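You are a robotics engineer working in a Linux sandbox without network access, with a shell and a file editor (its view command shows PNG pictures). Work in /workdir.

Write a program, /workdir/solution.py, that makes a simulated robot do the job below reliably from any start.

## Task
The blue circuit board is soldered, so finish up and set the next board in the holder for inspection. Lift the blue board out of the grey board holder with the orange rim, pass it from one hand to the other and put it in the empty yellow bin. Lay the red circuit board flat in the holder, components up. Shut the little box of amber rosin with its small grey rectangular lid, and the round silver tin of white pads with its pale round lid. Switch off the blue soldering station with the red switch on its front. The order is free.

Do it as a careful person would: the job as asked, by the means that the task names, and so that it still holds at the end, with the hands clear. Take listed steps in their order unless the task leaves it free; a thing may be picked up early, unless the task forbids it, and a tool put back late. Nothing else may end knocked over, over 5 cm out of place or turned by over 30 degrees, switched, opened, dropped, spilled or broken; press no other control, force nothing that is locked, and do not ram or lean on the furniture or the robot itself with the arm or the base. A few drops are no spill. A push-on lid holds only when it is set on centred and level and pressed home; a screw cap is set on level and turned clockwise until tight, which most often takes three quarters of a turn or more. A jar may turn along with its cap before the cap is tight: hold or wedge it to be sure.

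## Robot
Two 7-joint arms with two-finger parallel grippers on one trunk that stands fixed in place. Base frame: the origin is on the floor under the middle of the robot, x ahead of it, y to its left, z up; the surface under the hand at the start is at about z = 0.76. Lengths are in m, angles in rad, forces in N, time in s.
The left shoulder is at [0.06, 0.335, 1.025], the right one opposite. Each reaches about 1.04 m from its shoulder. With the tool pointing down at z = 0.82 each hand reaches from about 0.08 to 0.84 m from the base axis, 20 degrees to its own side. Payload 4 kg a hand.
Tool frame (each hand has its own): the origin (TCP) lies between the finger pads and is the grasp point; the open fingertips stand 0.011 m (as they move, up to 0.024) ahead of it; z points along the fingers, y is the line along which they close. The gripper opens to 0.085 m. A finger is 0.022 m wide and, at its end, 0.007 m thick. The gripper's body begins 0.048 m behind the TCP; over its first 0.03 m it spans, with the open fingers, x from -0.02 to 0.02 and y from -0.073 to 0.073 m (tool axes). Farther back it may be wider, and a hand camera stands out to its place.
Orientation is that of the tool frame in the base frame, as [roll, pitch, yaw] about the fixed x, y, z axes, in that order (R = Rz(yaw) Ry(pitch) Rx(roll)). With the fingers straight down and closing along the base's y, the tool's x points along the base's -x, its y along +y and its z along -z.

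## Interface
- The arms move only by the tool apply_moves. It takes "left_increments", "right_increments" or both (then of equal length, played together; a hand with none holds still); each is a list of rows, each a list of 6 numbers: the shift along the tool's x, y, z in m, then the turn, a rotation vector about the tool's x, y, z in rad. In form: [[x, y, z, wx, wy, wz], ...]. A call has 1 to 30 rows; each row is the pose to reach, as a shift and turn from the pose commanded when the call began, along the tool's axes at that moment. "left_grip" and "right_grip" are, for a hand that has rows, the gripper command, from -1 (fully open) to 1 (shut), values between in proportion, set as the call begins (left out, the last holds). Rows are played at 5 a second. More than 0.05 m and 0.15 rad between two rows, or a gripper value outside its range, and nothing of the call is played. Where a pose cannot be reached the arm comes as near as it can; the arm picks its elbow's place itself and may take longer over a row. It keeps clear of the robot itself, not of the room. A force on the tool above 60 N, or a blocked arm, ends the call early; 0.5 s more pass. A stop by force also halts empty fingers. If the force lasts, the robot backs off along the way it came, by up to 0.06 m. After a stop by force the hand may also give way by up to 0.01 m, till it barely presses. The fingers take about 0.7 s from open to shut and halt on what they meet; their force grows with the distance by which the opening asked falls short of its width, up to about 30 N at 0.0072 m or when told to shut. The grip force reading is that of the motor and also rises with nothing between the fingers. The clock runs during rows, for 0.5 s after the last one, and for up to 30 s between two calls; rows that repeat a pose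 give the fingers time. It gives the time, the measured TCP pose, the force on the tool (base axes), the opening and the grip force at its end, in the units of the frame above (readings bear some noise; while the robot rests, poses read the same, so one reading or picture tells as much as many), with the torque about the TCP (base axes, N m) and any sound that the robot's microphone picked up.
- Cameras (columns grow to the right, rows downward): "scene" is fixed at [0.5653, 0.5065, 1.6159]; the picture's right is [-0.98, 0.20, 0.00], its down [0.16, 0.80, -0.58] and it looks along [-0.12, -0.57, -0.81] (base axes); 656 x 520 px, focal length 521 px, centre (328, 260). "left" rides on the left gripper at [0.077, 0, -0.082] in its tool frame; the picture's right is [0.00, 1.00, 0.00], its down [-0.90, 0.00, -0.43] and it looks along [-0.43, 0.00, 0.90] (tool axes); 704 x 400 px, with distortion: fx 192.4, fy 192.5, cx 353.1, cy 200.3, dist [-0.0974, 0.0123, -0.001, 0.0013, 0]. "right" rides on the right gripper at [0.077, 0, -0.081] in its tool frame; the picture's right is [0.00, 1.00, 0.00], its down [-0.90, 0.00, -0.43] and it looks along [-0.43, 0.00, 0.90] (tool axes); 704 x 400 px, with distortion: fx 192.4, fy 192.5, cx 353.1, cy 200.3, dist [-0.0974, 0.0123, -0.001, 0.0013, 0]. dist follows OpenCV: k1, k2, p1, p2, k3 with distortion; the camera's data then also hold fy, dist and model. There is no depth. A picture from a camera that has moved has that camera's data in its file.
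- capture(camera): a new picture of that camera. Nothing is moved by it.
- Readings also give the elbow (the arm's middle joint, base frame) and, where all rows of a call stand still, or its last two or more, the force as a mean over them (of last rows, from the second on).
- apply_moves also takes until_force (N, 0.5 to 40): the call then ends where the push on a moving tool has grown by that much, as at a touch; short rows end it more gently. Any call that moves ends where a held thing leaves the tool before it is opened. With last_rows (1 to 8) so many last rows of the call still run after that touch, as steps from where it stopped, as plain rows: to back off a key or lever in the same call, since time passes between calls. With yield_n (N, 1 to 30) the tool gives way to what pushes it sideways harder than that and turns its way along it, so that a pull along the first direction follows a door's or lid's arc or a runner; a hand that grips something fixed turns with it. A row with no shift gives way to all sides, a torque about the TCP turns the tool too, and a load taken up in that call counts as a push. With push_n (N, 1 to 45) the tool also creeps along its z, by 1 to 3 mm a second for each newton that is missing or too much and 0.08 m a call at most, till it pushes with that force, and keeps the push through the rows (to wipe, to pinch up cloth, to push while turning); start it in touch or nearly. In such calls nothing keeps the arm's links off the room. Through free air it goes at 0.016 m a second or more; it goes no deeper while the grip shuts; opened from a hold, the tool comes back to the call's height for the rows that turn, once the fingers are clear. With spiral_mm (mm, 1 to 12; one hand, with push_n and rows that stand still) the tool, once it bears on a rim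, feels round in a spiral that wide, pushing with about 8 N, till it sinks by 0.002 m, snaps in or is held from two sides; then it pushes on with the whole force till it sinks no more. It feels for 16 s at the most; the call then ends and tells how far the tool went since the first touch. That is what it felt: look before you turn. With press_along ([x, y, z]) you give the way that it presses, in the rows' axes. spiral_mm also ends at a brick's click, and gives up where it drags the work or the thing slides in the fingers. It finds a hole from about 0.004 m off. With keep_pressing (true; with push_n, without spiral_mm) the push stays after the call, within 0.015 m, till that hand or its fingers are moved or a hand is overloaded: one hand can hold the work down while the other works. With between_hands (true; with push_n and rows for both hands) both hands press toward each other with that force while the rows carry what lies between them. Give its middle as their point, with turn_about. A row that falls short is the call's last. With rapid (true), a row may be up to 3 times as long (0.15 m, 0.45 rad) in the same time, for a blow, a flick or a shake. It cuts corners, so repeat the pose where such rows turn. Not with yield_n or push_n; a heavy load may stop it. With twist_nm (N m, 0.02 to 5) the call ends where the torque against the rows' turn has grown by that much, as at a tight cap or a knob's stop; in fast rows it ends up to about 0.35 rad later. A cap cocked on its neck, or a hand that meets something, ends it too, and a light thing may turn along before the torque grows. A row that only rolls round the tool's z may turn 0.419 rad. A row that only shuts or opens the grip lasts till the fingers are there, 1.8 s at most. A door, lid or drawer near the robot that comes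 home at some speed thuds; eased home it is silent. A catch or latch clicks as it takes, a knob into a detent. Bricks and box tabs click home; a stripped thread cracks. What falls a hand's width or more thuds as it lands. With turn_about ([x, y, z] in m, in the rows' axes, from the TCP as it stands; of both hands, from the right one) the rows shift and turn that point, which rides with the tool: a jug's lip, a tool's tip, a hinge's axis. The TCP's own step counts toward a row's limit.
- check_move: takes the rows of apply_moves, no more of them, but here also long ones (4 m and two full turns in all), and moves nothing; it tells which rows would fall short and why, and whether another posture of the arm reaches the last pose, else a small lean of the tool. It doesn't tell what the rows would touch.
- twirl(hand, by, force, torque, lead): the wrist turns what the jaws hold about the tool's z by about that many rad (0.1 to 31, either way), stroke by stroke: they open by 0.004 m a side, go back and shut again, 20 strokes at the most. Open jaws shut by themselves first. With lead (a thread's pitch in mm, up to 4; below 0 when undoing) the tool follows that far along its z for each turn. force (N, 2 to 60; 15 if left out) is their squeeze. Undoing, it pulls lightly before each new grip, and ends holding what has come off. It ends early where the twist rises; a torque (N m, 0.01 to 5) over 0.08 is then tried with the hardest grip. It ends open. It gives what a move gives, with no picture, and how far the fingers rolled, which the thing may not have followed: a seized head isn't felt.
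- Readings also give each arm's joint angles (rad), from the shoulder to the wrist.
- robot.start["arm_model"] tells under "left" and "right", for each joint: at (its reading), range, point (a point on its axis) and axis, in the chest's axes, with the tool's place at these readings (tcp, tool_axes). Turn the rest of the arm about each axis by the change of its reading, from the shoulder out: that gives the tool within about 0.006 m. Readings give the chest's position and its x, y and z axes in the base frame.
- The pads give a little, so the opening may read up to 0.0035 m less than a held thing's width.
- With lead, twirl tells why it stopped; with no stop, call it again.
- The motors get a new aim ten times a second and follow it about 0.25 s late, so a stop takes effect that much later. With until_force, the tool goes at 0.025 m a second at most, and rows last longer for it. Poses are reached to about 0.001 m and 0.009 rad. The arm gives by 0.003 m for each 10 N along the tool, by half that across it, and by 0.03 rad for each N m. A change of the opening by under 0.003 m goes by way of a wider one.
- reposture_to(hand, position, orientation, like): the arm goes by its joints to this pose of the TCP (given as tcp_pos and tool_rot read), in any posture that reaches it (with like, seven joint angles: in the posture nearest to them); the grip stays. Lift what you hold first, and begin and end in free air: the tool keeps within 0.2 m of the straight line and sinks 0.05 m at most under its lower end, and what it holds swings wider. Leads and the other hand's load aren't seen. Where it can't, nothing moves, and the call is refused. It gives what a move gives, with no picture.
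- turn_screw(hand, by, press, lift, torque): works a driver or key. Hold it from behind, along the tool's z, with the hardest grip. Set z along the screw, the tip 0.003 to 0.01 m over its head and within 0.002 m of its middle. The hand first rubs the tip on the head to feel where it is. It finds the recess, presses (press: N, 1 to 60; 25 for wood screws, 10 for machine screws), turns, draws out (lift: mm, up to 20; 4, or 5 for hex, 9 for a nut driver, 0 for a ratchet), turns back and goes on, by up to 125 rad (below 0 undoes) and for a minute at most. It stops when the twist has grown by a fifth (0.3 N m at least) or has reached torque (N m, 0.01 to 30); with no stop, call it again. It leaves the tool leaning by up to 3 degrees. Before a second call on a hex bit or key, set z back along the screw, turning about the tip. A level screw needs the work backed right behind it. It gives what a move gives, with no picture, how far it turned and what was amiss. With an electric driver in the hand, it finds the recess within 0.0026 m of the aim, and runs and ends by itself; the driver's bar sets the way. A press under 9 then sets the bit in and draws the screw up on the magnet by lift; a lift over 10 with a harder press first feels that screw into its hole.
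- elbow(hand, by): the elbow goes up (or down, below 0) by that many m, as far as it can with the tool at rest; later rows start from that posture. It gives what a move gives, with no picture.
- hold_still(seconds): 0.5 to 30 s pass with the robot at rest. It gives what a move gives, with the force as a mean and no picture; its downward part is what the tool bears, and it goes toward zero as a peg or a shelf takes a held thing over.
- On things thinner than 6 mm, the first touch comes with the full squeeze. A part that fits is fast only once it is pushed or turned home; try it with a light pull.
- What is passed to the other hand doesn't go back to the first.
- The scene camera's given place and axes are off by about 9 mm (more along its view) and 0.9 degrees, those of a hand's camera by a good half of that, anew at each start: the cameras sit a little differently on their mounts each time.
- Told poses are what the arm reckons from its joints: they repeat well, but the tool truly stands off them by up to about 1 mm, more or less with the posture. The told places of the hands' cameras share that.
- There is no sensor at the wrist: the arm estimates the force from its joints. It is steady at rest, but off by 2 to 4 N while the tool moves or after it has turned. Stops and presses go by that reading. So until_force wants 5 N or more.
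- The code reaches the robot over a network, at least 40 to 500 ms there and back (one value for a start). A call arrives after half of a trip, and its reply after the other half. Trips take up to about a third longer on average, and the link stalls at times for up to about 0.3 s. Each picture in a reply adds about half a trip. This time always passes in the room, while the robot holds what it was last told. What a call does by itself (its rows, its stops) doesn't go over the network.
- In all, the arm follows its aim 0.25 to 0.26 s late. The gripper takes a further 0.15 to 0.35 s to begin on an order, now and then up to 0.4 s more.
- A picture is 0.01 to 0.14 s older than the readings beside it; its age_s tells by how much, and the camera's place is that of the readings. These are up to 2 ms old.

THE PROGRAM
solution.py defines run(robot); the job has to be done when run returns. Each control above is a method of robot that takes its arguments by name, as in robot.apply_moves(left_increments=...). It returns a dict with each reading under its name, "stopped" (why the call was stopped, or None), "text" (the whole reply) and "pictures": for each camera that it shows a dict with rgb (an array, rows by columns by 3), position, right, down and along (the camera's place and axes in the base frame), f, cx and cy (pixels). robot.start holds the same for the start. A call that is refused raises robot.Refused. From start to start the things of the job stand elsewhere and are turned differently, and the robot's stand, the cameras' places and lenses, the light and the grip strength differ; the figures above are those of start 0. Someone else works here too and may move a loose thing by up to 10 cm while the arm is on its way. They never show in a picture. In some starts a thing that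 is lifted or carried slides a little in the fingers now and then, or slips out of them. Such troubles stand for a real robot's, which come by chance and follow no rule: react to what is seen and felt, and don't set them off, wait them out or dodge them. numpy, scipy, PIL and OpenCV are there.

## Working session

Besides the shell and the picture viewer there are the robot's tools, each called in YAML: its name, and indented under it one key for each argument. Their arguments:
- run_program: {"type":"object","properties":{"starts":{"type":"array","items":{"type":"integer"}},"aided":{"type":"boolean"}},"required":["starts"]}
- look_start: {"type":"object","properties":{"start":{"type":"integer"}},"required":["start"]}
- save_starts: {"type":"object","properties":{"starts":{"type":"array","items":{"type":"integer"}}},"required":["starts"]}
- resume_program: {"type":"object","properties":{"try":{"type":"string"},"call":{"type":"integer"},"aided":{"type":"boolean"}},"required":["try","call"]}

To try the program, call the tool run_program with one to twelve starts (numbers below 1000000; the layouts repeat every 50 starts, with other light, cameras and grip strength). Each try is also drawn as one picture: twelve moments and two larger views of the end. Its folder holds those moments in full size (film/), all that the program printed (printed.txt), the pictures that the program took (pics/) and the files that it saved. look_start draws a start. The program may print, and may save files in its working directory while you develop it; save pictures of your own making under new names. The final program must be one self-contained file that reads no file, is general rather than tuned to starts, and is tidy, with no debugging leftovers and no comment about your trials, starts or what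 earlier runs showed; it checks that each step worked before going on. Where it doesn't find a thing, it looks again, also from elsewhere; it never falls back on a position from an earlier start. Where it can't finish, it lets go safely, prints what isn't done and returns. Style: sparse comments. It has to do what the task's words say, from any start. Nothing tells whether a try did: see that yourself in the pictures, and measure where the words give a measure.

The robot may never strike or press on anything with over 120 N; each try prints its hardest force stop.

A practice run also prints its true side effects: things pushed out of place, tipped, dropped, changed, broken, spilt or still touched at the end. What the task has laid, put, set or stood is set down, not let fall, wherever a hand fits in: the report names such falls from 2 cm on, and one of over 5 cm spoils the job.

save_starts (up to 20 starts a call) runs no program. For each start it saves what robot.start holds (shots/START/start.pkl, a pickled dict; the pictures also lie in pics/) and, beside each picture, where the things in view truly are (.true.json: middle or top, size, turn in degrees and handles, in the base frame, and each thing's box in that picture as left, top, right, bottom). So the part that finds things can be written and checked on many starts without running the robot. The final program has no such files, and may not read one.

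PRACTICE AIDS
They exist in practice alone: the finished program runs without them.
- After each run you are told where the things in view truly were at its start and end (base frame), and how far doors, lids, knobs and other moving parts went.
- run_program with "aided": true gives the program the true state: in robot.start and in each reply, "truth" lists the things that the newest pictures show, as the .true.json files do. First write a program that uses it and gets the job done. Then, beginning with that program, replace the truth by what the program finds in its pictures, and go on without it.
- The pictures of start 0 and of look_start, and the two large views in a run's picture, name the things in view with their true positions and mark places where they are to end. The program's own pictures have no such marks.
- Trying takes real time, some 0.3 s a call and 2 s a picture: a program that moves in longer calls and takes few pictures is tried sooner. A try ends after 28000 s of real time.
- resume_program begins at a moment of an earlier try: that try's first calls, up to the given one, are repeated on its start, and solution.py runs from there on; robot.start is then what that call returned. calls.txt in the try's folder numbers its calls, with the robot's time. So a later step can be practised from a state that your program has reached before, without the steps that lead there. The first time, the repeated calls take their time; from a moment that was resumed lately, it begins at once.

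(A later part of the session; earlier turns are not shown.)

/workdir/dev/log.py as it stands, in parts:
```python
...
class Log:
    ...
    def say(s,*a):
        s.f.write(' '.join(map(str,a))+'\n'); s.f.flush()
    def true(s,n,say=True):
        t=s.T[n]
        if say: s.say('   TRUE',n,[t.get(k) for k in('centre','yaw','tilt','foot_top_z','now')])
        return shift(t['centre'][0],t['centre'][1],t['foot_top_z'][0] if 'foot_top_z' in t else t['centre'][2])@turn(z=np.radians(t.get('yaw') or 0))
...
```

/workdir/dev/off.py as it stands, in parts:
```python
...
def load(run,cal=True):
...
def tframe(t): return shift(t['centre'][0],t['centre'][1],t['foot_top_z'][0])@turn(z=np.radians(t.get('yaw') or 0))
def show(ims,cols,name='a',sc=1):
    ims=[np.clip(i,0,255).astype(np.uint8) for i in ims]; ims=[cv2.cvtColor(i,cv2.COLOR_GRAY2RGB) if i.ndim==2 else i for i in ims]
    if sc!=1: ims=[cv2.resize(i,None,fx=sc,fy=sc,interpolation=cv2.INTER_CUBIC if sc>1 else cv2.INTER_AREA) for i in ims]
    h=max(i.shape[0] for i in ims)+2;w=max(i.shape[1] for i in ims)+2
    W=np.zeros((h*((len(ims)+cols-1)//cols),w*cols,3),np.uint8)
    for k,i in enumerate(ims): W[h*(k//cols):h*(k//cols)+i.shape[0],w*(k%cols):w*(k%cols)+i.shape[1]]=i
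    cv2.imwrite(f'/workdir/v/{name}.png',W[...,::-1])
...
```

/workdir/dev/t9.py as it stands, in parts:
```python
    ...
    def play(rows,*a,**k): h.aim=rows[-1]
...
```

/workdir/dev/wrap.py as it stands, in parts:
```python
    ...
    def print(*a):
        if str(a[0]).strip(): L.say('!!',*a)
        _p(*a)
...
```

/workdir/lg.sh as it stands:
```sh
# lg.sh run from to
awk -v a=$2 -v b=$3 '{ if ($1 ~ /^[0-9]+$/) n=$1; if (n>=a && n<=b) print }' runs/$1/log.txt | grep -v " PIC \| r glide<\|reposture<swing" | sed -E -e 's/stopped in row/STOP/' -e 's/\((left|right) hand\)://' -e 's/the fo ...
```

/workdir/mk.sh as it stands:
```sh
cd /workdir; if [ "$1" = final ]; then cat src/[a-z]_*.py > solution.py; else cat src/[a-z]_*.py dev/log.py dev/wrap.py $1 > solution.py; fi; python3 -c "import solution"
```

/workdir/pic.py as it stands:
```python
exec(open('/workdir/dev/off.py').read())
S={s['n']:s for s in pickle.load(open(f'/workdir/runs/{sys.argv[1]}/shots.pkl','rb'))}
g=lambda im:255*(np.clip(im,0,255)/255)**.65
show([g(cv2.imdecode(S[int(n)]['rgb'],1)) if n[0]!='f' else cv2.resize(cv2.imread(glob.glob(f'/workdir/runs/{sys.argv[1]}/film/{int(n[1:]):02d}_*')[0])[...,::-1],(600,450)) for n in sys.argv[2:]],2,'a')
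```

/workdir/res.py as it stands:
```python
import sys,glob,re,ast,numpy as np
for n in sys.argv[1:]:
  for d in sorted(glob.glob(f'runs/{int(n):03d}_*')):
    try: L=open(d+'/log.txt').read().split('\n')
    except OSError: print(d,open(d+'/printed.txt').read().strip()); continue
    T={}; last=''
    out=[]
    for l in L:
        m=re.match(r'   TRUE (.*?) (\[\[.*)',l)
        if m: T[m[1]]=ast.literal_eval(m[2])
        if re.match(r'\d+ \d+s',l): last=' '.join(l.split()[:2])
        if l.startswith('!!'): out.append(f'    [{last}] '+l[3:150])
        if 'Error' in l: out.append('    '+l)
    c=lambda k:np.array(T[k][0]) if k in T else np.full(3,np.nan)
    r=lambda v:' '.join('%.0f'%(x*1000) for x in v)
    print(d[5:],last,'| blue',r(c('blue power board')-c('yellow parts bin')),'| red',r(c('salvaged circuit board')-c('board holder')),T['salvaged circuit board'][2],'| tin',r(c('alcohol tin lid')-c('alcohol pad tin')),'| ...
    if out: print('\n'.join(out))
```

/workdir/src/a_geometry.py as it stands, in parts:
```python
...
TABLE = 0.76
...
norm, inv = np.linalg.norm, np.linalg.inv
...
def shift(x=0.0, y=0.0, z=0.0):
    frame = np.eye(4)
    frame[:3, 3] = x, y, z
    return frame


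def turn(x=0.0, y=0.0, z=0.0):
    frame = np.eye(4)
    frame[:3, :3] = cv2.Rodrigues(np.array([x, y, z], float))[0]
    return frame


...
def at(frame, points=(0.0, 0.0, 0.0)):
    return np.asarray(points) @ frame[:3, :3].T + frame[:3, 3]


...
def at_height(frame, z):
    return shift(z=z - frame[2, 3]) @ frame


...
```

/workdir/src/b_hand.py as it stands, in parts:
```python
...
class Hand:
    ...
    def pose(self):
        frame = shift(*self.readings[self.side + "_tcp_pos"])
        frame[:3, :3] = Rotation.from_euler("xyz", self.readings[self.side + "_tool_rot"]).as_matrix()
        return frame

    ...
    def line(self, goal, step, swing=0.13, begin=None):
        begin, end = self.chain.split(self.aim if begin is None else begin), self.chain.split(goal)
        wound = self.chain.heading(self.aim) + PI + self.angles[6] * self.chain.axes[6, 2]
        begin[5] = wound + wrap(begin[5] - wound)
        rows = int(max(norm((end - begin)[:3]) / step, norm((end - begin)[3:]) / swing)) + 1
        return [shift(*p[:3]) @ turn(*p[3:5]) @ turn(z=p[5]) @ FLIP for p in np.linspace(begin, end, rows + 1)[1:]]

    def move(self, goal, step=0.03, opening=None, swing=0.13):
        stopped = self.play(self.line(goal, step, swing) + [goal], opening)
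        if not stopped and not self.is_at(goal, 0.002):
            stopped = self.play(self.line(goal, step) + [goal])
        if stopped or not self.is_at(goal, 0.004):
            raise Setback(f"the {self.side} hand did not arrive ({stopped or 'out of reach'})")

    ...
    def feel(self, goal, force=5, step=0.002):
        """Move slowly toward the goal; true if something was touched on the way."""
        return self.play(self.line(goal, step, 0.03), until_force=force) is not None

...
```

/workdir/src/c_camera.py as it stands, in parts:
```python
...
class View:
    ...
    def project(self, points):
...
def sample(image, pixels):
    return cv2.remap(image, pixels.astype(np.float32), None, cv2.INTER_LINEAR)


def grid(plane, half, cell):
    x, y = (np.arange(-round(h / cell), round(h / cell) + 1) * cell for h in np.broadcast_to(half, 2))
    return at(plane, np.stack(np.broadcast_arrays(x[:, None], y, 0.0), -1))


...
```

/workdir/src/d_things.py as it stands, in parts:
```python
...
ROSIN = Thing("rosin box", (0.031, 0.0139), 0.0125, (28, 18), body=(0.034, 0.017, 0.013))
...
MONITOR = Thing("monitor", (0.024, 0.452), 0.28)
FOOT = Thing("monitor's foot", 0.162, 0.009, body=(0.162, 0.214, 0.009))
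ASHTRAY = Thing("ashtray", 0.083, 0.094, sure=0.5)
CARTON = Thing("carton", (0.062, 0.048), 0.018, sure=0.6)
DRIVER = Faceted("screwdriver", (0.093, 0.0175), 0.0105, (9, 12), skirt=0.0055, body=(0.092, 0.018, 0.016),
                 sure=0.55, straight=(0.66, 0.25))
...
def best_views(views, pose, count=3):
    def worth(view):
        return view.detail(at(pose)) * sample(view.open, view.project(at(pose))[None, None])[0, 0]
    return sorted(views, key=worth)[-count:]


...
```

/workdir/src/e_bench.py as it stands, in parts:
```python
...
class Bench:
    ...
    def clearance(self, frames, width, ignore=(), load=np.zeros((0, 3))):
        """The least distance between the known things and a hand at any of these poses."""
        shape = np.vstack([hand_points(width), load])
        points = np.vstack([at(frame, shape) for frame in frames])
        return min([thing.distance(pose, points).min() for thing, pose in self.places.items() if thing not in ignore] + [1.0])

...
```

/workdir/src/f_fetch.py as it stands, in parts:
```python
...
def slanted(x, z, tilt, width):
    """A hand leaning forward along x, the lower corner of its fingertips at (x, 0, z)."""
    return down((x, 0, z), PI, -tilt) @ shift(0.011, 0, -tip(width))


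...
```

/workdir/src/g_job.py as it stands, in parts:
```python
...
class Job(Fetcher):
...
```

```bash
cd /workdir && python3 res.py 20; grep "##\|!!" runs/020_start12/log.txt | tail -n +13 | cut -c1-150; echo;  grep "##\|!!" runs/020_start21/log.txt | tail -n +13 | grep -v "rosin box NONE"| cut -c1-150
```

```text
020_start12 235 556s | blue 259 -199 -11 | red -142 -167 -5 0 | tin 5 79 -10 | rosin 0 0 9 | sw 12.0
    [156 400s] shut the rosin box: the right hand did not arrive (out of reach)
020_start21 418 963s | blue 251 -223 -11 | red -131 -133 -5 0 | tin 5 143 -10 | rosin -328 37 -4 | sw 12.0
    [165 385s] shut the rosin box: the screwdriver does not reach the rosin box
    [214 503s] shut the rosin box: the screwdriver does not reach the rosin box
    [262 615s] shut the rosin box: the screwdriver does not reach the rosin box
    [310 721s] shut the rosin box: the screwdriver does not reach the rosin box
    [358 830s] shut the rosin box: the screwdriver does not reach the rosin box
    [406 939s] shut the rosin box: the screwdriver does not reach the rosin box
    [406 939s] NOT DONE: shut the rosin box
  ## rec rosin box 813.1 -180.7 760.0 yaw 104.1 tilt 0.0 ERR -0.9 0.3 0.5 yaw 2.1 truetilt 0 shares [1.0, 0.6, 0.29]
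  ## rec screwdriver 628.0 78.5 760.1 yaw 82.0 tilt 0.0 ERR -5.0 -31.5 0.1 yaw 0.0 truetilt 0 shares [0.75, 0.75, 0.42, 0.42, 0.34]
  ## rec screwdriver 627.5 79.5 760.1 yaw 82.2 tilt 0.0 ERR -5.5 -30.5 0.1 yaw 0.2 truetilt 0 shares [0.75, 0.25, 0.22, 0.51, 0.38]
  ## rec rosin box 761.2 -208.1 760.1 yaw 129.1 tilt 0.0 ERR -0.8 -0.1 0.6 yaw -0.9 truetilt 0 shares [1.0]
  ## rec rosin box 756.7 -159.4 760.1 yaw 149.5 tilt 0.0 ERR -0.3 -0.4 0.6 yaw -0.5 truetilt 0 shares [1.0, 0.27]
!! shut the rosin box: the right hand did not arrive (out of reach)
  ## rec rosin box 755.7 -158.7 760.1 yaw 149.7 tilt 0.0 ERR -1.3 0.3 0.6 yaw -0.3 truetilt 0 shares [1.0, 0.57, 0.3]
  ## rec rosin box 756.2 -158.6 759.9 yaw 150.1 tilt 0.0 ERR -0.8 0.4 0.4 yaw 0.1 truetilt 0 shares [1.0, 0.41]
  ## rec rosin box 756.1 -158.9 760.0 yaw 150.4 tilt 0.0 ERR -0.9 0.1 0.5 yaw 0.4 truetilt 0 shares [1.0, 0.54, 0.42]
  ## rec rosin lid 539.0 -229.4 759.9 yaw 90.2 tilt 0.0 ERR -1.0 0.6 -0.1 yaw 0.2 truetilt 0 shares [1.0, 0.48, 0.55, 0.59, 0.38]
  ## fit:pick rosin lid 538.9 -229.8 759.9 yaw 90.0 tilt 0.0 ERR -1.1 0.2 -0.1 yaw -0.0 truetilt 0 shares [1.0]
  ## fit:pick rosin lid 538.9 -229.7 759.9 yaw 90.1 tilt 0.0 ERR -1.1 0.3 -0.1 yaw 0.1 truetilt 0 shares [1.0]
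  ## slid [ 0. -0. -0.] [ 1.2  0.  -0. ]
  ## held rosin lid 635.2 -226.4 800.8 yaw 179.6 tilt 0.3 ERR 0.2 0.6 -0.2 yaw 0.6 truetilt 0 shares [0.75, 0.75, 0.12, 0.03, 0.12]
  ## fit:confirm rosin box 635.6 -202.2 760.5 yaw 179.5 tilt 0.4 ERR -1.4 0.8 1.0 yaw -0.5 truetilt 0 shares [1.0]
  ## fit:shut rosin lid 634.9 -202.5 773.4 yaw 179.6 tilt 0.4 ERR -2.1 0.5 0.4 yaw 0.6 truetilt 0 shares [1.0]

  ## rec rosin box 839.7 -307.5 760.0 yaw 154.4 tilt 0.0 ERR -0.3 -0.5 0.5 yaw 0.4 truetilt 0 shares [1.0, 0.29, 0.27]
  ## rec screwdriver 628.9 77.8 760.1 yaw 82.0 tilt 0.0 ERR -4.1 -32.2 0.1 yaw -0.0 truetilt 0 shares [0.8, 0.38, 0.42, 0.35, 0.49]
  ## rec screwdriver 628.9 79.1 760.1 yaw 82.1 tilt 0.0 ERR -4.1 -30.9 0.1 yaw 0.1 truetilt 0 shares [1.0, 0.09, 0.19, 0.28, 0.31]
  ## rec rosin box 854.9 -282.4 760.0 yaw 124.4 tilt 0.0 ERR -0.1 -0.4 0.5 yaw -0.6 truetilt 0 shares [1.0, 0.29, 0.27, 0.45]
  ## rec rosin box 867.9 -267.1 760.1 yaw 118.0 tilt 0.0 ERR -0.1 -0.1 0.6 yaw -0.0 truetilt 0 shares [1.0, 0.28, 0.25]
!! shut the rosin box: the screwdriver does not reach the rosin box
  ## rec rosin box 868.1 -267.1 760.0 yaw 118.1 tilt 0.0 ERR 0.1 -0.1 0.5 yaw 0.1 truetilt 0 shares [1.0, 0.29, 0.34]
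  ## rec screwdriver 629.7 77.8 760.1 yaw 82.0 tilt 0.0 ERR -3.3 -32.2 0.1 yaw 0.0 truetilt 0 shares [0.75, 0.41, 0.42, 0.35, 0.24]
  ## rec screwdriver 629.1 79.2 760.1 yaw 82.0 tilt 0.0 ERR -3.9 -30.8 0.1 yaw -0.0 truetilt 0 shares [1.0, 0.12, 0.34, 0.53, 0.31]
!! shut the rosin box: the screwdriver does not reach the rosin box
  ## rec rosin box 867.7 -266.7 760.1 yaw 118.1 tilt 0.0 ERR -0.3 0.3 0.6 yaw 0.1 truetilt 0 shares [1.0, 0.28, 0.3, 0.4]
  ## rec screwdriver 630.5 78.3 760.1 yaw 82.2 tilt 0.0 ERR -3.5 -31.7 0.1 yaw 0.2 truetilt 0 shares [0.75, 0.41, 0.41, 0.22, 0.27]
  ## rec screwdriver 629.9 79.9 760.1 yaw 82.3 tilt 0.0 ERR -4.1 -30.1 0.1 yaw 0.3 truetilt 0 shares [1.0, 0.33, 0.06, 0.14, 0.31]
!! shut the rosin box: the screwdriver does not reach the rosin box
  ## rec rosin box 867.8 -266.8 760.0 yaw 118.5 tilt 0.0 ERR -0.2 0.2 0.5 yaw 0.5 truetilt 0 shares [1.0, 0.28, 0.3, 0.34]
  ## rec screwdriver 630.5 78.3 760.1 yaw 82.4 tilt 0.0 ERR -3.5 -31.7 0.1 yaw 0.4 truetilt 0 shares [0.75, 0.41, 0.41, 0.33, 0.27]
  ## rec screwdriver 630.1 79.5 760.1 yaw 82.5 tilt 0.0 ERR -3.9 -30.5 0.1 yaw 0.5 truetilt 0 shares [1.0, 0.07, 0.33, 0.2, 0.46]
!! shut the rosin box: the screwdriver does not reach the rosin box
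  ## rec rosin box 867.7 -266.7 760.0 yaw 118.4 tilt 0.0 ERR -0.3 0.3 0.5 yaw 0.4 truetilt 0 shares [1.0, 0.34, 0.28, 0.43]
  ## rec screwdriver 631.1 79.0 760.1 yaw 82.9 tilt 0.0 ERR -2.9 -31.0 0.1 yaw -0.1 truetilt 0 shares [0.8, 0.39, 0.16, 0.22, 0.27]
  ## rec screwdriver 630.4 79.0 760.1 yaw 82.8 tilt 0.0 ERR -3.6 -31.0 0.1 yaw -0.2 truetilt 0 shares [0.86, 0.38, 0.09, 0.5, 0.23]
!! shut the rosin box: the screwdriver does not reach the rosin box
  ## rec rosin box 867.9 -267.1 760.0 yaw 118.3 tilt 0.0 ERR -0.1 -0.1 0.5 yaw 0.3 truetilt 0 shares [1.0, 0.3, 0.26, 0.42]
  ## rec screwdriver 632.0 78.3 760.1 yaw 83.4 tilt 0.0 ERR -3.0 -31.7 0.1 yaw 0.4 truetilt 0 shares [0.75, 0.42, 0.41, 0.24, 0.3]
  ## rec screwdriver 631.3 80.0 760.1 yaw 83.3 tilt 0.0 ERR -3.7 -30.0 0.1 yaw 0.3 truetilt 0 shares [1.0, 0.06, 0.18, 0.34, 0.22]
!! shut the rosin box: the screwdriver does not reach the rosin box
!! NOT DONE: shut the rosin box
```

```bash
cd /workdir && sh lg.sh 020_start12 116 160 190; echo; sh lg.sh 020_start21 120 150 190 | grep "rake"; grep "PIC.*peer" runs/020_start21/log.txt | head -12 | cut -c1-10 | tr '\n' ' '; ls runs/020_start21/film
```

```text
116 275s r grip<scoop<borrow_driver 622.3 43.9 781.1 | -1.15 1.43 F 0.2 -0.6 0.5 w 18.0 q 0.4 1.2 0.4 1.5 1.3 -1.4 -0.6
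117 277s r move<scoop<borrow_driver 621.1 32.1 789.6 | -1.15 1.43 F 0.8 1.7 -1.4 w 18.0 q 0.4 1.2 0.4 1.5 1.3 -1.4 -0.6
120 294s r move<glide<rake 745.6 -59.0 796.7 | 3.13 -1.15 -0.92 F 1.7 -2.1 1.1 w 18.0 q 0.8 1.6 0.3 0.3 -2.3 -1.5 1.3
121 297s r move<rake<fetch_rosin 765.7 -85.6 797.5 | -1.00 -0.93 F 1.1 -0.3 0.2 w 18.0 q 0.7 1.5 0.3 0.5 -2.4 -1.4 1.3
122 302s r move<rake<fetch_rosin 690.7 -92.5 797.0 | -1.00 -0.93 F 1.1 -0.4 -1.8 w 18.0 q 0.9 1.3 0.3 1.0 -2.4 -1.2 1.1
123 303s r move<rake<fetch_rosin 695.5 -91.7 797.7 | -1.00 -0.93 F 0.1 -0.3 -1.7 w 18.0 q 0.9 1.3 0.3 0.9 -2.4 -1.2 1.1
124 306s r move<rake<fetch_rosin 675.6 -65.4 795.9 | -1.15 -0.93 F 0.0 -1.8 1.5 w 18.0 q 1.0 1.4 0.3 0.9 -2.3 -1.3 1.0
126 315s r move<glide<peer 598.3 -152.8 810.0 | 3.13 -1.15 -0.08 F -0.4 1.8 0.5 w 18.0 q 1.1 1.1 0.6 2.2 -0.6 -0.9 -0.5
129 322s r move<glide<peer 615.6 -63.8 809.7 | 3.13 -1.15 -0.08 F 1.9 -0.4 -0.8 w 18.0 q 1.3 1.1 0.6 2.0 -0.8 -0.6 -0.3
  ## rec rosin box 761.2 -208.1 760.1 yaw 129.1 tilt 0.0 ERR -0.8 -0.1 0.6 yaw -0.9 tt 0 shares [1.0]
133 339s r move<glide<rake 623.9 -230.0 800.8 | 2.49 -1.06 0.60 F 1.0 -2.5 -0.4 w 18.0 q 0.1 1.2 -0.5 2.2 -0.5 -1.6 0.6
134 342s r move<rake<fetch_rosin 659.0 -228.5 802.5 | 2.66 -0.91 0.46 F 1.2 0.6 1.6 w 18.0 q 0.0 1.0 -0.5 2.1 -0.6 -1.1 0.8
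135 346s r move<rake<fetch_rosin 617.4 -166.1 801.4 | 2.65 -0.90 0.47 F 1.0 -2.3 -2.1 w 18.0 q 0.2 1.0 -0.6 2.1 -0.8 -1.3 0.8
136 348s r move<rake<fetch_rosin 620.3 -170.3 801.4 | 2.65 -0.90 0.47 F -1.1 -0.7 -1.9 w 18.0 q 0.2 1.0 -0.6 2.1 -0.8 -1.2 0.8
137 351s r move<rake<fetch_rosin 586.1 -170.1 800.2 | 2.49 -1.06 0.60 F 1.2 0.8 -0.6 w 18.0 q 0.3 1.2 -0.5 2.3 -0.7 -1.6 0.6
139 357s r move<glide<peer 598.1 -152.9 809.9 | -1.15 -0.08 F 1.0 -0.8 0.1 w 18.0 q 0.2 1.2 -0.6 2.2 -0.7 -1.6 0.4
142 364s r move<glide<peer 615.4 -63.8 809.7 | -1.15 -0.08 F 0.5 -0.6 -1.5 w 18.0 q 0.3 1.2 -0.7 2.0 -0.8 -1.5 0.5
  ## rec rosin box 756.7 -159.4 760.1 yaw 149.5 tilt 0.0 ERR -0.3 -0.4 0.6 yaw -0.5 tt 0 shares [1.0, 0.27]
146 379s r move<glide<lay_down 622.2 44.3 793.4 | -1.15 1.43 F 0.2 1.8 1.0 w 17.3 q -0.1 1.2 -0.4 1.5 1.8 -0.7 -0.6
147 383s r feel<lay_down<return_driver 622.6 44.5 782.3 | -1.15 1.43 F 1.5 -1.1 0.2 w 17.3 q -0.1 1.2 -0.4 1.5 1.8 -0.7 -0.5 STOP 14  touch
148 385s r grip<let_go<lay_down 622.5 43.8 782.3 | -1.15 1.43 F 1.8 -0.5 -1.7 w 28.8 q -0.1 1.2 -0.4 1.5 1.8 -0.8 -0.6
149 386s r let_go<lay_down<return_driver 622.1 43.3 811.8 | -1.15 1.43 F 0.5 0.0 -2.9 w 28.8 q -0.1 1.2 -0.4 1.5 1.8 -0.8 -0.6
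150 388s r rise<travel<glide 622.2 43.6 889.3 | -1.15 1.44 F -0.4 1.1 -2.0 w 28.8 q -0.1 1.0 -0.4 1.5 1.8 -0.8 -0.8
151 390s r move<swing<travel 628.7 29.3 889.8 | -2.94 -0.89 1.01 F -1.8 1.6 -2.0 w 28.8 q 0.1 0.8 -0.2 1.6 1.9 -0.6 -1.2
152 392s r move<swing<travel 634.3 14.9 889.9 | -2.95 -0.69 0.72 F -0.2 -1.5 -1.6 w 28.8 q 0.4 0.7 -0.0 1.6 2.0 -0.5 -1.7
153 394s r move<swing<travel 640.8 0.9 890.5 | -3.05 -0.58 0.43 F -0.3 -1.6 -3.1 w 28.8 q 0.8 0.7 0.4 1.6 2.2 -0.4 -2.4
154 396s r move<swing<travel 647.0 -14.1 889.9 | 3.13 -0.61 0.13 F -0.2 -2.1 -1.2 w 28.8 q 1.2 0.9 0.9 1.6 2.3 -0.5 -2.9
155 398s r move<swing<travel 651.2 -25.7 889.9 | 3.07 -0.70 -0.10 F -0.1 -0.3 -2.5 w 28.8 q 1.4 1.5 1.9 1.6 1.6 -1.2 -3.1 right hand out of reach, approached as far as the arm can: row 4 (ro
156 400s r move<swing<travel 651.1 -26.2 890.1 | 3.07 -0.70 -0.10 F 0.4 -0.3 -2.8 w 28.8 q 1.4 1.5 1.9 1.6 1.6 -1.2 -3.1 right hand out of reach, approached as far as the arm can: row 1 (row
!! shut the rosin box: the right hand did not arrive (out of reach)
157 402s r grip<peer<shut_rosin 651.1 -26.2 890.1 | 3.07 -0.70 -0.10 F 0.1 -0.1 -2.5 w 17.5 q 1.4 1.5 1.9 1.6 1.6 -1.2 -3.1
158 404s r move<swing<travel 610.1 -88.6 890.4 | 3.10 -0.93 -0.09 F 2.8 -0.4 -2.5 w 17.5 q 1.5 1.7 1.9 2.0 1.3 -1.0 -2.7
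159 405s r move<swing<travel 568.0 -150.2 890.5 | 3.13 -1.15 -0.07 F 2.5 -1.1 -1.5 w 17.5 q 1.6 1.9 1.8 2.4 0.9 -1.0 -2.4
160 407s r move<travel<glide 567.7 -150.1 809.4 | 3.13 -1.15 -0.08 F 0.4 -1.9 0.0 w 17.5 q 1.6 1.9 1.5 2.3 0.6 -0.8 -2.3

127 284s r move<glide<rake 694.3 -226.0 803.8 | 2.49 -1.06 0.00 F -0.5 -1.6 0.8 w 17.9 q 0.8 1.1 0.3 1.6 -1.7 -0.9 0.8
128 286s r move<rake<fetch_rosin 723.5 -245.3 806.5 | 2.65 -0.90 -0.13 F -1.0 -1.6 1.2 w 17.9 q 0.6 1.0 0.2 1.5 -1.8 -0.8 1.1
129 290s r move<rake<fetch_rosin 725.1 -198.3 806.5 | 2.65 -0.90 -0.13 F -0.7 -2.1 2.3 w 17.9 q 0.7 1.1 0.1 1.4 -1.9 -0.9 1.2
130 291s r move<rake<fetch_rosin 724.3 -203.2 807.0 | 2.65 -0.90 -0.13 F -1.3 -1.4 1.5 w 17.9 q 0.6 1.1 0.2 1.4 -1.9 -0.9 1.2
131 294s r move<rake<fetch_rosin 696.0 -184.0 803.8 | 2.49 -1.06 0.01 F -1.8 -2.0 0.2 w 17.9 q 0.8 1.2 0.2 1.5 -1.8 -1.0 0.9
147 341s r move<glide<rake 700.9 -219.8 798.9 | 2.49 -1.06 0.10 F -0.1 -1.9 1.5 w 17.9 q 0.8 1.1 0.4 1.7 -1.6 -0.8 0.7
148 344s r move<rake<fetch_rosin 729.8 -234.9 801.1 | 2.63 -0.93 -0.02 F -0.7 0.4 1.7 w 17.9 q 0.7 1.1 0.3 1.6 -1.7 -0.6 1.0
149 347s r move<rake<fetch_rosin 726.9 -188.4 800.7 | 2.63 -0.93 -0.02 F -1.0 -1.7 2.4 w 17.9 q 0.7 1.1 0.3 1.5 -1.8 -0.7 1.1
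150 348s r move<rake<fetch_rosin 727.5 -193.2 800.6 | 2.63 -0.93 -0.02 F -2.0 -0.8 2.9 w 17.9 q 0.7 1.1 0.3 1.5 -1.8 -0.7 1.1
92 PIC rig 95 PIC rig 98 PIC rig 101 PIC ri 134 PIC ri 137 PIC ri 140 PIC ri 143 PIC ri 154 PIC ri 157 PIC ri 160 PIC ri 163 PIC ri 00_0s.png
01_36s.png
02_63s.png
03_97s.png
04_165s.png
05_238s.png
06_299s.png
07_419s.png
08_586s.png
09_770s.png
10_858s.png
11_963s.png
```

```bash
cd /workdir && python3 pic.py 020_start21 92 101 134 143 f6 f0
```

```text
(no output)
```

View /workdir/v/a.png

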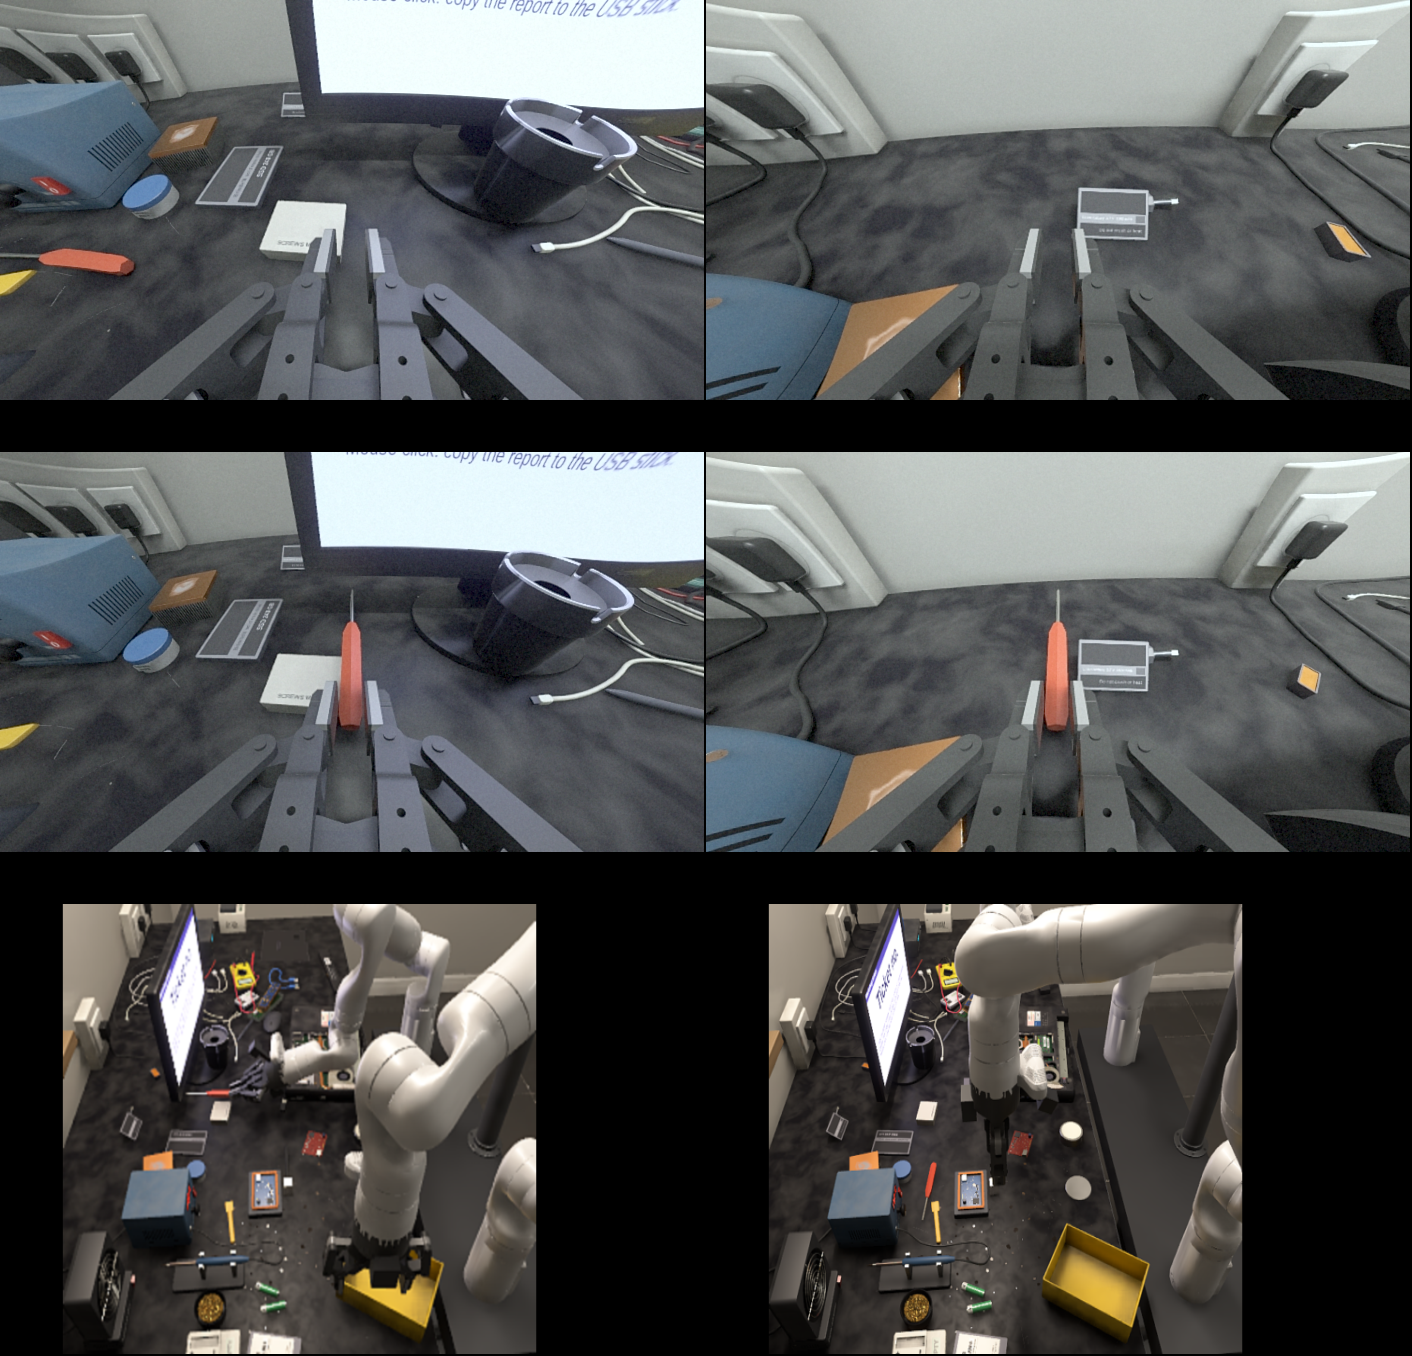

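```bash
cd /workdir && cat > /tmp/l.py <<'E'
import pickle,glob,numpy as np
T={}
for s in pickle.load(open('runs/020_start21/shots.pkl','rb'))[:22]: T.update(s['truth'])
for n,t in T.items():
    if 'size' in t and 'centre' in t and (max(t['size'])>.1 or t['centre'][0]>.74): print(n,(np.array(t['centre'])+(.05,-.05,0)).round(3).tolist(),t['size'],t.get('yaw'))
E
python3 /tmp/l.py
```

```text
yellow parts bin [0.329, 0.293, 0.79] [0.125, 0.18, 0.06] 59.0
rosin box [0.89, -0.357, 0.766] [0.034, 0.017, 0.013] -26.0
soldering iron [0.706, 0.24, 0.803] [0.015, 0.178, 0.015] -90.0
drive caddy [0.466, -0.294, 0.785] [0.123, 0.071, 0.011] -96.0
board holder [0.58, 0.07, 0.77] [0.11, 0.08, 0.02] -90.0
laptop [0.383, -0.384, 0.78] [0.376, 0.238, 0.022] -96.0
dust brush [0.524, 0.008, 0.765] [0.137, 0.022, 0.01] 90.0
cross screwdriver [0.683, 0.06, 0.768] [0.144, 0.018, 0.016] 82.0
monitor [0.769, -0.39, 0.855] [0.214, 0.162, 0.19] -95.0
stylus [0.642, -0.502, 0.764] [0.11, 0.009, 0.008] -116.0
iron stand [0.7, 0.24, 0.786] [0.064, 0.15, 0.052] -90.0
soldering station [0.81, 0.12, 0.807] [0.11, 0.13, 0.095] -90.0
blue memory bundle [0.556, -0.639, 0.785] [0.134, 0.032, 0.019] -114.0
green memory bundle [0.57, -0.615, 0.77] [0.134, 0.032, 0.012] -126.0
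heat sink [0.84, 0.0, 0.776] [0.07, 0.07, 0.032] -80.0
phone battery [0.937, -0.139, 0.775] [0.061, 0.043, 0.005] -97.0
stubby nut driver [0.95, -0.172, 0.769] [0.073, 0.018, 0.018] -90.0
```

```bash
cd /workdir && cat > dev/t10.py <<'E'
exec(open('/workdir/dev/off.py').read())
ims=[]
for r in ('020_start21','020_start12','014_start1'):
    V=load('runs/'+r); t=[v.s['truth'] for v in V if 'dust brush' in v.s['truth']][0]['dust brush']; P=tframe(t)@shift(0,0,.007)
    s=[v for v in V if 'take_stock' in v.who]
    for v in best_views(s,P,2):
        im=sample(v.rgb,v.project(grid(P,(.1,.04),.0003))).transpose(1,0,2).copy()
        for x in range(-100,100,10): cv2.line(im,(int((x+100)/.3),0),(int((x+100)/.3),10 if x else 30),(255,255,255),1)
        ims.append(255*(np.clip(im,0,255)/255)**.6)
show(ims,2,'a',1)
E
python3 dev/t10.py
```

```text
(no output)
```

View /workdir/v/a.png

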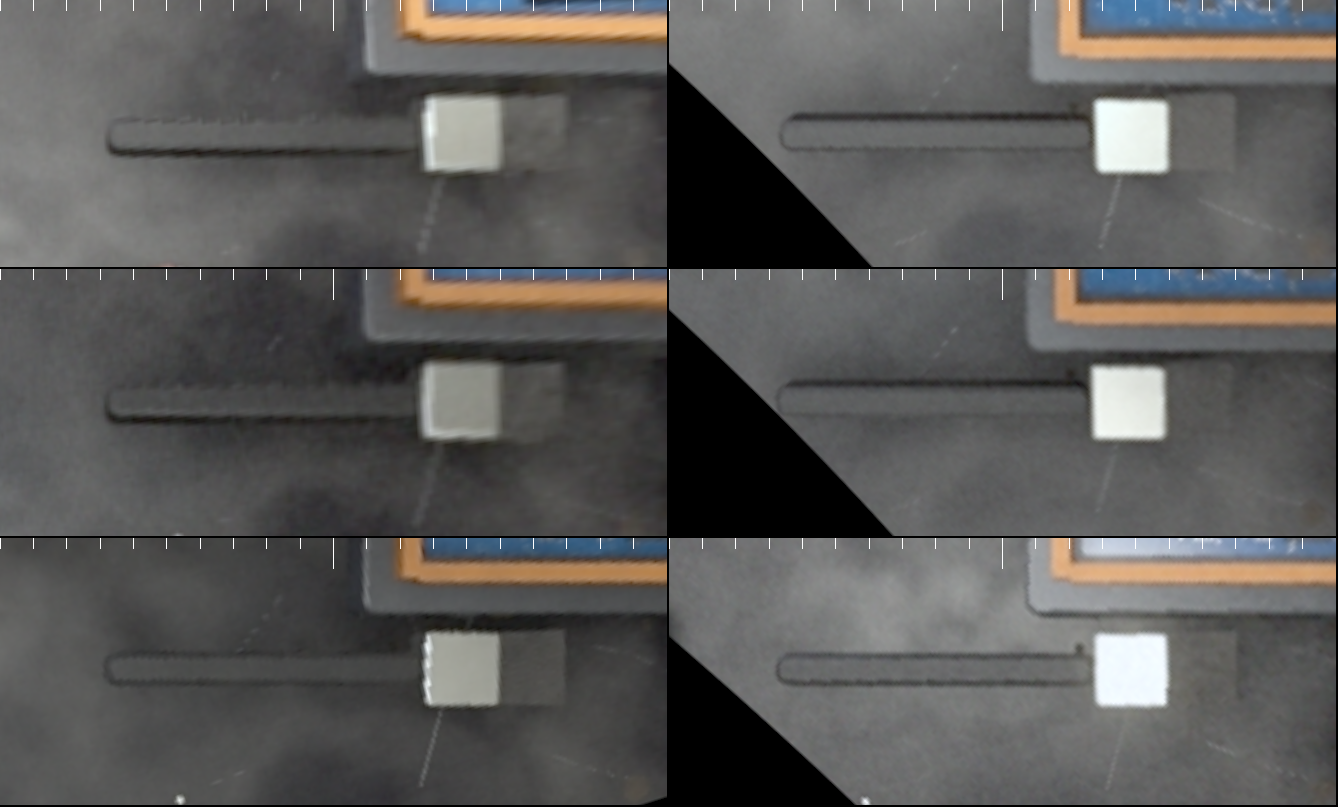

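```bash
cd /workdir && cat > dev/x1.py <<'E'

def _run(robot):
    J=Job(robot); h=J.right; o=shift(-.05,.05)
    J.places[MONITOR]=m=o@shift(.804,-.169,.81)@turn(z=-.08)@shift(.012,-.224)
    J.places[FOOT]=at_height(m @ shift(-0.029), TABLE); J.places[ASHTRAY]=o@shift(.72,-.361,TABLE)
    J.places[CARTON]=o@shift(.699,-.17,TABLE)@turn(z=np.radians(82))
    h.load,h.held,h.held_width=DRIVER,inv(slanted(-.018,.0012,1.15,.017)),.018
    def box():
        robot.capture(camera='scene'); robot.capture(camera='right'); return robot.true('rosin box')
    def push(yaw,side,x,gap,z,drag,L,step,slant=.06):
        b=box(); sh=shift(*at(b)[:2],TABLE)@turn(z=yaw)
        beside=-(side*at(inv(sh)@b,ROSIN.hull)[:,1]).min()+gap
        begin=sh@shift(0,-side*beside,z)@turn(y=slant)@inv(h.held@shift(x,0,.008))
        way=sh[:3,:3]@(-np.sin(drag),side*np.cos(drag),0)*L
        fr=[shift(z=.014)@begin,begin,shift(*way)@begin,shift(*way*.9)@shift(z=.014)@begin]
        c=J.clearance(fr,.018,(),h.load_points); robot.say('clear',c)
        if c<0: return
        h.move(fr[0],.01)
        for f in fr[1:]: h.move(f,step)
        d=at(inv(sh),at(box())); robot.say('!! x',x,'step',step,'drag',drag,'moved',(d*1000).round(1),'angle %.2f'%np.arctan2(-d[0],side*d[1]))
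    push(-.1,-1,.018,.011,.0125,.5,.04,.004)
    push(0.1,1,.07,.004,.008,-.5,.04,.001,.15)
    push(0.1,-1,.055,.004,.008,.5,.03,.004,.15)
E
sh mk.sh dev/x1.py
```

```text
(no output)
```

resume_program:
  try: "020_start12"
  call: 143
  aided: true

```text
start 12: the program ran to its end; ended at 405 s after 19 calls; force stops 0; side effects: screwdriver was pushed out of place; rosin box was pushed out of place; screwdriver is still touched; picture: runs/021_start12/film.png
truly, at the start (base frame, m): blue power board middle [0.53, 0.12, 0.779], turned -90.0 degrees; yellow parts bin middle [0.271, 0.319, 0.79], turned -29.0 degrees; salvaged circuit board middle [0.388, -0.047, 0.765], turned 127.0 degrees; board holder bed top [0.53, 0.12, 0.774], turned -90.0 degrees; rosin box middle [0.814, -0.181, 0.766], turned 102.0 degrees; alcohol pad tin middle [0.265, 0.041, 0.771], turned 48.0 degrees; soldering station switch middle [0.693, 0.134, 0.803], turned to 12.0 degrees (shut -12.0, open 12.0); drive caddy middle [0.416, -0.244, 0.785], turned -96.0 degrees; ashtray collar middle [0.67, -0.311, 0.847], turned -102.0 degrees; monitor panel middle [0.746, -0.343, 0.95], turned to -0.0 degrees (shut 0.0, open 15.0); rosin box lid middle [0.54, -0.23, 0.762], turned -90.0 degrees; card reader middle [0.476, -0.14, 0.764], turned 77.0 degrees; soldering iron middle [0.656, 0.29, 0.803], turned -90.0 degrees; rechargeable cell middle [0.528, 0.331, 0.767], turned -113.0 degrees; rechargeable cell middle [0.516, 0.364, 0.767], turned -82.0 degrees; iron cord middle [0.57, 0.245, 0.771]
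truly, at the end (base frame, m): blue power board middle [0.53, 0.12, 0.779], turned -90.0 degrees; yellow parts bin middle [0.271, 0.319, 0.79], turned -29.0 degrees; salvaged circuit board middle [0.388, -0.047, 0.765], turned 127.0 degrees; board holder bed top [0.53, 0.12, 0.774], turned -90.0 degrees; rosin box middle [0.757, -0.157, 0.766], turned -174.0 degrees; alcohol pad tin middle [0.265, 0.041, 0.771], turned 48.0 degrees; soldering station switch middle [0.693, 0.134, 0.803], turned to 12.0 degrees (shut -12.0, open 12.0); cross screwdriver middle [0.729, -0.173, 0.79], turned 6.0 degrees; screw carton lid middle [0.649, -0.12, 0.777], turned -98.0 degrees; small screw carton middle [0.649, -0.12, 0.768], turned -98.0 degrees; cup ashtray middle [0.67, -0.311, 0.805], turned -102.0 degrees; ashtray collar middle [0.67, -0.311, 0.847], turned -102.0 degrees; rosin box lid middle [0.54, -0.23, 0.762], turned -90.0 degrees; data cable plug middle [0.616, -0.325, 0.763], turned 87.0 degrees; solid state drive middle [0.735, -0.038, 0.763], turned -6.0 degrees; monitor middle [0.719, -0.34, 0.855], turned -95.0 degrees
truly, parts that move: soldering station switch turns from -12 (shut) to 12 (open) degrees: 12 at the start, 12 to 12 on the way, 12 at the end; monitor panel turns from 0 (shut) to 15 (open) degrees: -0 at the start, -0 to -0 on the way, -0 at the end; mouse main button slides from 0 (shut) to 1 (open) mm: -0 at the start, -0 to -0 on the way, -0 at the end; laptop lid turns from 0 (shut) to 130 (open) degrees: -0 at the start, -0 to -0 on the way, -0 at the end; mouse menu button slides from 0 (shut) to 1 (open) mm: -0 at the start, -0 to -0 on the way, -0 at the end; pad minus key slides from 0 (shut) to 3 (open) mm: -0 at the start, -0 to -0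 on the way, -0 at the end; pad plus key slides from 0 (shut) to 3 (open) mm: -0 at the start, -0 to -0 on the way, -0 at the end; laptop fan wheel turns from 0 (shut) to 360 (open) degrees: 0 at the start, 0 to 0 on the way, 0 at the end
```

```bash
cd /workdir && grep -v PIC runs/021*/log.txt | cut -c1-150
```

```text
   TRUE rosin box [[0.757, -0.159, 0.766], 150.0, 0, [0.76, 0.773], None]
clear 0.005365949974277537
3 370s r move<push<_run 707.0 -130.9 804.1 | -3.13 -1.10 -0.11 F 0.3 1.8 -0.8 w 18.0 q 0.1 1.1 -0.6 1.9 -0.7 -1.2 0.6
4 372s r move<push<_run 707.1 -130.4 789.4 | 3.13 -1.09 -0.09 F -0.2 0.7 2.6 w 18.0 q 0.1 1.2 -0.6 1.8 -0.7 -1.3 0.6
5 375s r move<push<_run 684.4 -163.6 789.5 | 3.13 -1.09 -0.09 F 0.7 0.4 0.1 w 18.0 q 0.1 1.2 -0.6 2.0 -0.6 -1.3 0.6
6 377s r move<push<_run 686.7 -160.7 803.8 | 3.13 -1.09 -0.09 F -0.1 -0.4 -1.8 w 18.0 q 0.1 1.1 -0.6 2.0 -0.7 -1.3 0.6
   TRUE rosin box [[0.751, -0.188, 0.766], 173.0, 0, [0.76, 0.773], None]
!! x 0.018 step 0.004 drag 0.5 moved [ -3.1 -29.5   0. ] angle 0.10
   TRUE rosin box [[0.751, -0.188, 0.766], 173.0, 0, [0.76, 0.773], None]
clear 0.004013904938491859
11 383s r move<push<_run 650.7 -212.9 811.2 | 3.14 -1.01 0.10 F 1.8 1.5 -1.0 w 18.0 q -0.2 1.0 -0.6 2.2 -0.4 -1.1 0.6
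12 387s r move<push<_run 650.9 -212.2 797.6 | -3.14 -1.01 0.10 F 1.6 0.5 0.3 w 18.0 q -0.2 1.1 -0.6 2.2 -0.3 -1.1 0.6
13 394s r move<push<_run 662.1 -186.1 797.5 | 3.14 -1.01 0.10 F -0.4 -2.8 -1.3 w 18.0 q -0.1 1.1 -0.6 2.1 -0.4 -1.1 0.6
14 398s r move<push<_run 666.4 -176.0 797.8 | 3.14 -1.00 0.10 F -0.6 -1.8 -2.2 w 18.0 q -0.1 1.1 -0.6 2.1 -0.4 -1.1 0.6
15 402s r move<push<_run 664.4 -179.5 811.9 | -3.14 -1.01 0.10 F 0.2 0.9 -1.9 w 18.0 q -0.1 1.0 -0.6 2.1 -0.5 -1.1 0.6
   TRUE rosin box [[0.757, -0.157, 0.766], -174.0, 0, [0.76, 0.773], None]
!! x 0.07 step 0.001 drag -0.5 moved [ 9.1 30.2  0. ] angle -0.29
   TRUE rosin box [[0.757, -0.157, 0.766], -174.0, 0, [0.76, 0.773], None]
clear -0.0020970379975540007
   TRUE blue power board [[0.53, 0.12, 0.779], -90.0, 0, [0.774, 0.785], None]
   TRUE salvaged circuit board [[0.388, -0.047, 0.765], 127.0, 0, [0.76, 0.771], None]
   TRUE yellow parts bin [[0.271, 0.319, 0.79], -29.0, 0, [0.76, 0.82], None]
   TRUE alcohol pad tin [[0.265, 0.041, 0.771], 48.0, 0, [0.76, 0.783], None]
   TRUE rosin box [[0.757, -0.157, 0.766], -174.0, 0, [0.76, 0.773], None]
   TRUE rosin box lid [[0.54, -0.23, 0.762], -90.0, 0, [0.76, 0.764], None]
   TRUE soldering station switch [[0.693, 0.134, 0.803], None, None, None, 12.0]
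   TRUE cross screwdriver [[0.729, -0.173, 0.79], 6.0, 8, [0.772, 0.807], None]
```

```bash
cd /workdir && python3 - <<'E'
s=open('dev/x1.py').read()
s=s[:s.index("    push(-.1,-1")]
s+='''    def drag(yaw,x,rad,slant,way,force):
        b=box(); sh=shift(*at(b)[:2],TABLE)@turn(z=yaw)
        top=sh@shift(0,0,.013+rad)@turn(y=slant)@inv(h.held@shift(x,0,.008))
        c=J.clearance([top,shift(z=.006)@top,shift(*way)@top],.018,(),h.load_points); robot.say('clear',c)
        if c<0: return
        h.move(shift(z=.008)@top,.01); t=h.feel(shift(z=-.004)@top,force,.0007); dz=h.pose[2,3]-top[2,3]
        h.play(h.line(shift(*way)@h.aim,.002)); h.move(shift(z=.01)@h.aim,.004)
        robot.say('!! drag',x,t,round(dz*1000,1),way,'moved',(at(box()-b)*1000).round(1))
    push(-.1,-1,.018,.011,.0125,.5,.04,.001)
    push(0.0,1,.018,.011,.0125,-.5,.035,.0004)
    push(-0.1,-1,.06,.004,.008,.5,.035,.0004,.17)
    push(0.0,1,.06,.004,.008,-.5,.035,.004,.17)
    push(-0.1,-1,.06,.004,.008,.9,.035,.001,.17)
    drag(0,.1,.0015,.15,(.015,0,0),5)
    drag(0,.1,.0015,.15,(0,.02,0),5)
    drag(0,.015,.008,0.0,(.0,-.02,0),5)
'''
open('dev/x1.py','w').write(s)
E
sh mk.sh dev/x1.py
```

```text
(no output)
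```

resume_program:
  try: "020_start12"
  call: 143
  aided: true

```text
start 12: the program ran to its end; ended at 490 s after 52 calls; force stops 0; side effects: screwdriver was pushed out of place; rosin box was pushed out of place; screwdriver is still touched; picture: runs/022_start12/film.png
truly, at the start (base frame, m): blue power board middle [0.53, 0.12, 0.779], turned -90.0 degrees; yellow parts bin middle [0.271, 0.319, 0.79], turned -29.0 degrees; salvaged circuit board middle [0.388, -0.047, 0.765], turned 127.0 degrees; board holder bed top [0.53, 0.12, 0.774], turned -90.0 degrees; rosin box middle [0.814, -0.181, 0.766], turned 102.0 degrees; alcohol pad tin middle [0.265, 0.041, 0.771], turned 48.0 degrees; soldering station switch middle [0.693, 0.134, 0.803], turned to 12.0 degrees (shut -12.0, open 12.0); drive caddy middle [0.416, -0.244, 0.785], turned -96.0 degrees; ashtray collar middle [0.67, -0.311, 0.847], turned -102.0 degrees; monitor panel middle [0.746, -0.343, 0.95], turned to -0.0 degrees (shut 0.0, open 15.0); rosin box lid middle [0.54, -0.23, 0.762], turned -90.0 degrees; card reader middle [0.476, -0.14, 0.764], turned 77.0 degrees; soldering iron middle [0.656, 0.29, 0.803], turned -90.0 degrees; rechargeable cell middle [0.528, 0.331, 0.767], turned -113.0 degrees; rechargeable cell middle [0.516, 0.364, 0.767], turned -82.0 degrees; iron cord middle [0.57, 0.245, 0.771]
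truly, at the end (base frame, m): blue power board middle [0.53, 0.12, 0.779], turned -90.0 degrees; yellow parts bin middle [0.271, 0.319, 0.79], turned -29.0 degrees; salvaged circuit board middle [0.388, -0.047, 0.765], turned 127.0 degrees; board holder bed top [0.53, 0.12, 0.774], turned -90.0 degrees; rosin box middle [0.742, -0.215, 0.766], turned 169.0 degrees; alcohol pad tin middle [0.265, 0.041, 0.771], turned 48.0 degrees; soldering station switch middle [0.693, 0.134, 0.803], turned to 12.0 degrees (shut -12.0, open 12.0); cross screwdriver middle [0.676, -0.196, 0.798], turned -1.0 degrees; screw carton lid middle [0.649, -0.12, 0.777], turned -98.0 degrees; rosin box lid middle [0.54, -0.23, 0.762], turned -90.0 degrees; small screw carton middle [0.649, -0.12, 0.768], turned -98.0 degrees; cup ashtray middle [0.67, -0.311, 0.805], turned -102.0 degrees; ashtray collar middle [0.67, -0.311, 0.847], turned -102.0 degrees; data cable plug middle [0.616, -0.325, 0.763], turned 87.0 degrees; card reader middle [0.476, -0.14, 0.764], turned 77.0 degrees; drive caddy middle [0.416, -0.244, 0.785], turned -96.0 degrees
truly, parts that move: soldering station switch turns from -12 (shut) to 12 (open) degrees: 12 at the start, 12 to 12 on the way, 12 at the end; monitor panel turns from 0 (shut) to 15 (open) degrees: -0 at the start, -0 to -0 on the way, -0 at the end
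```

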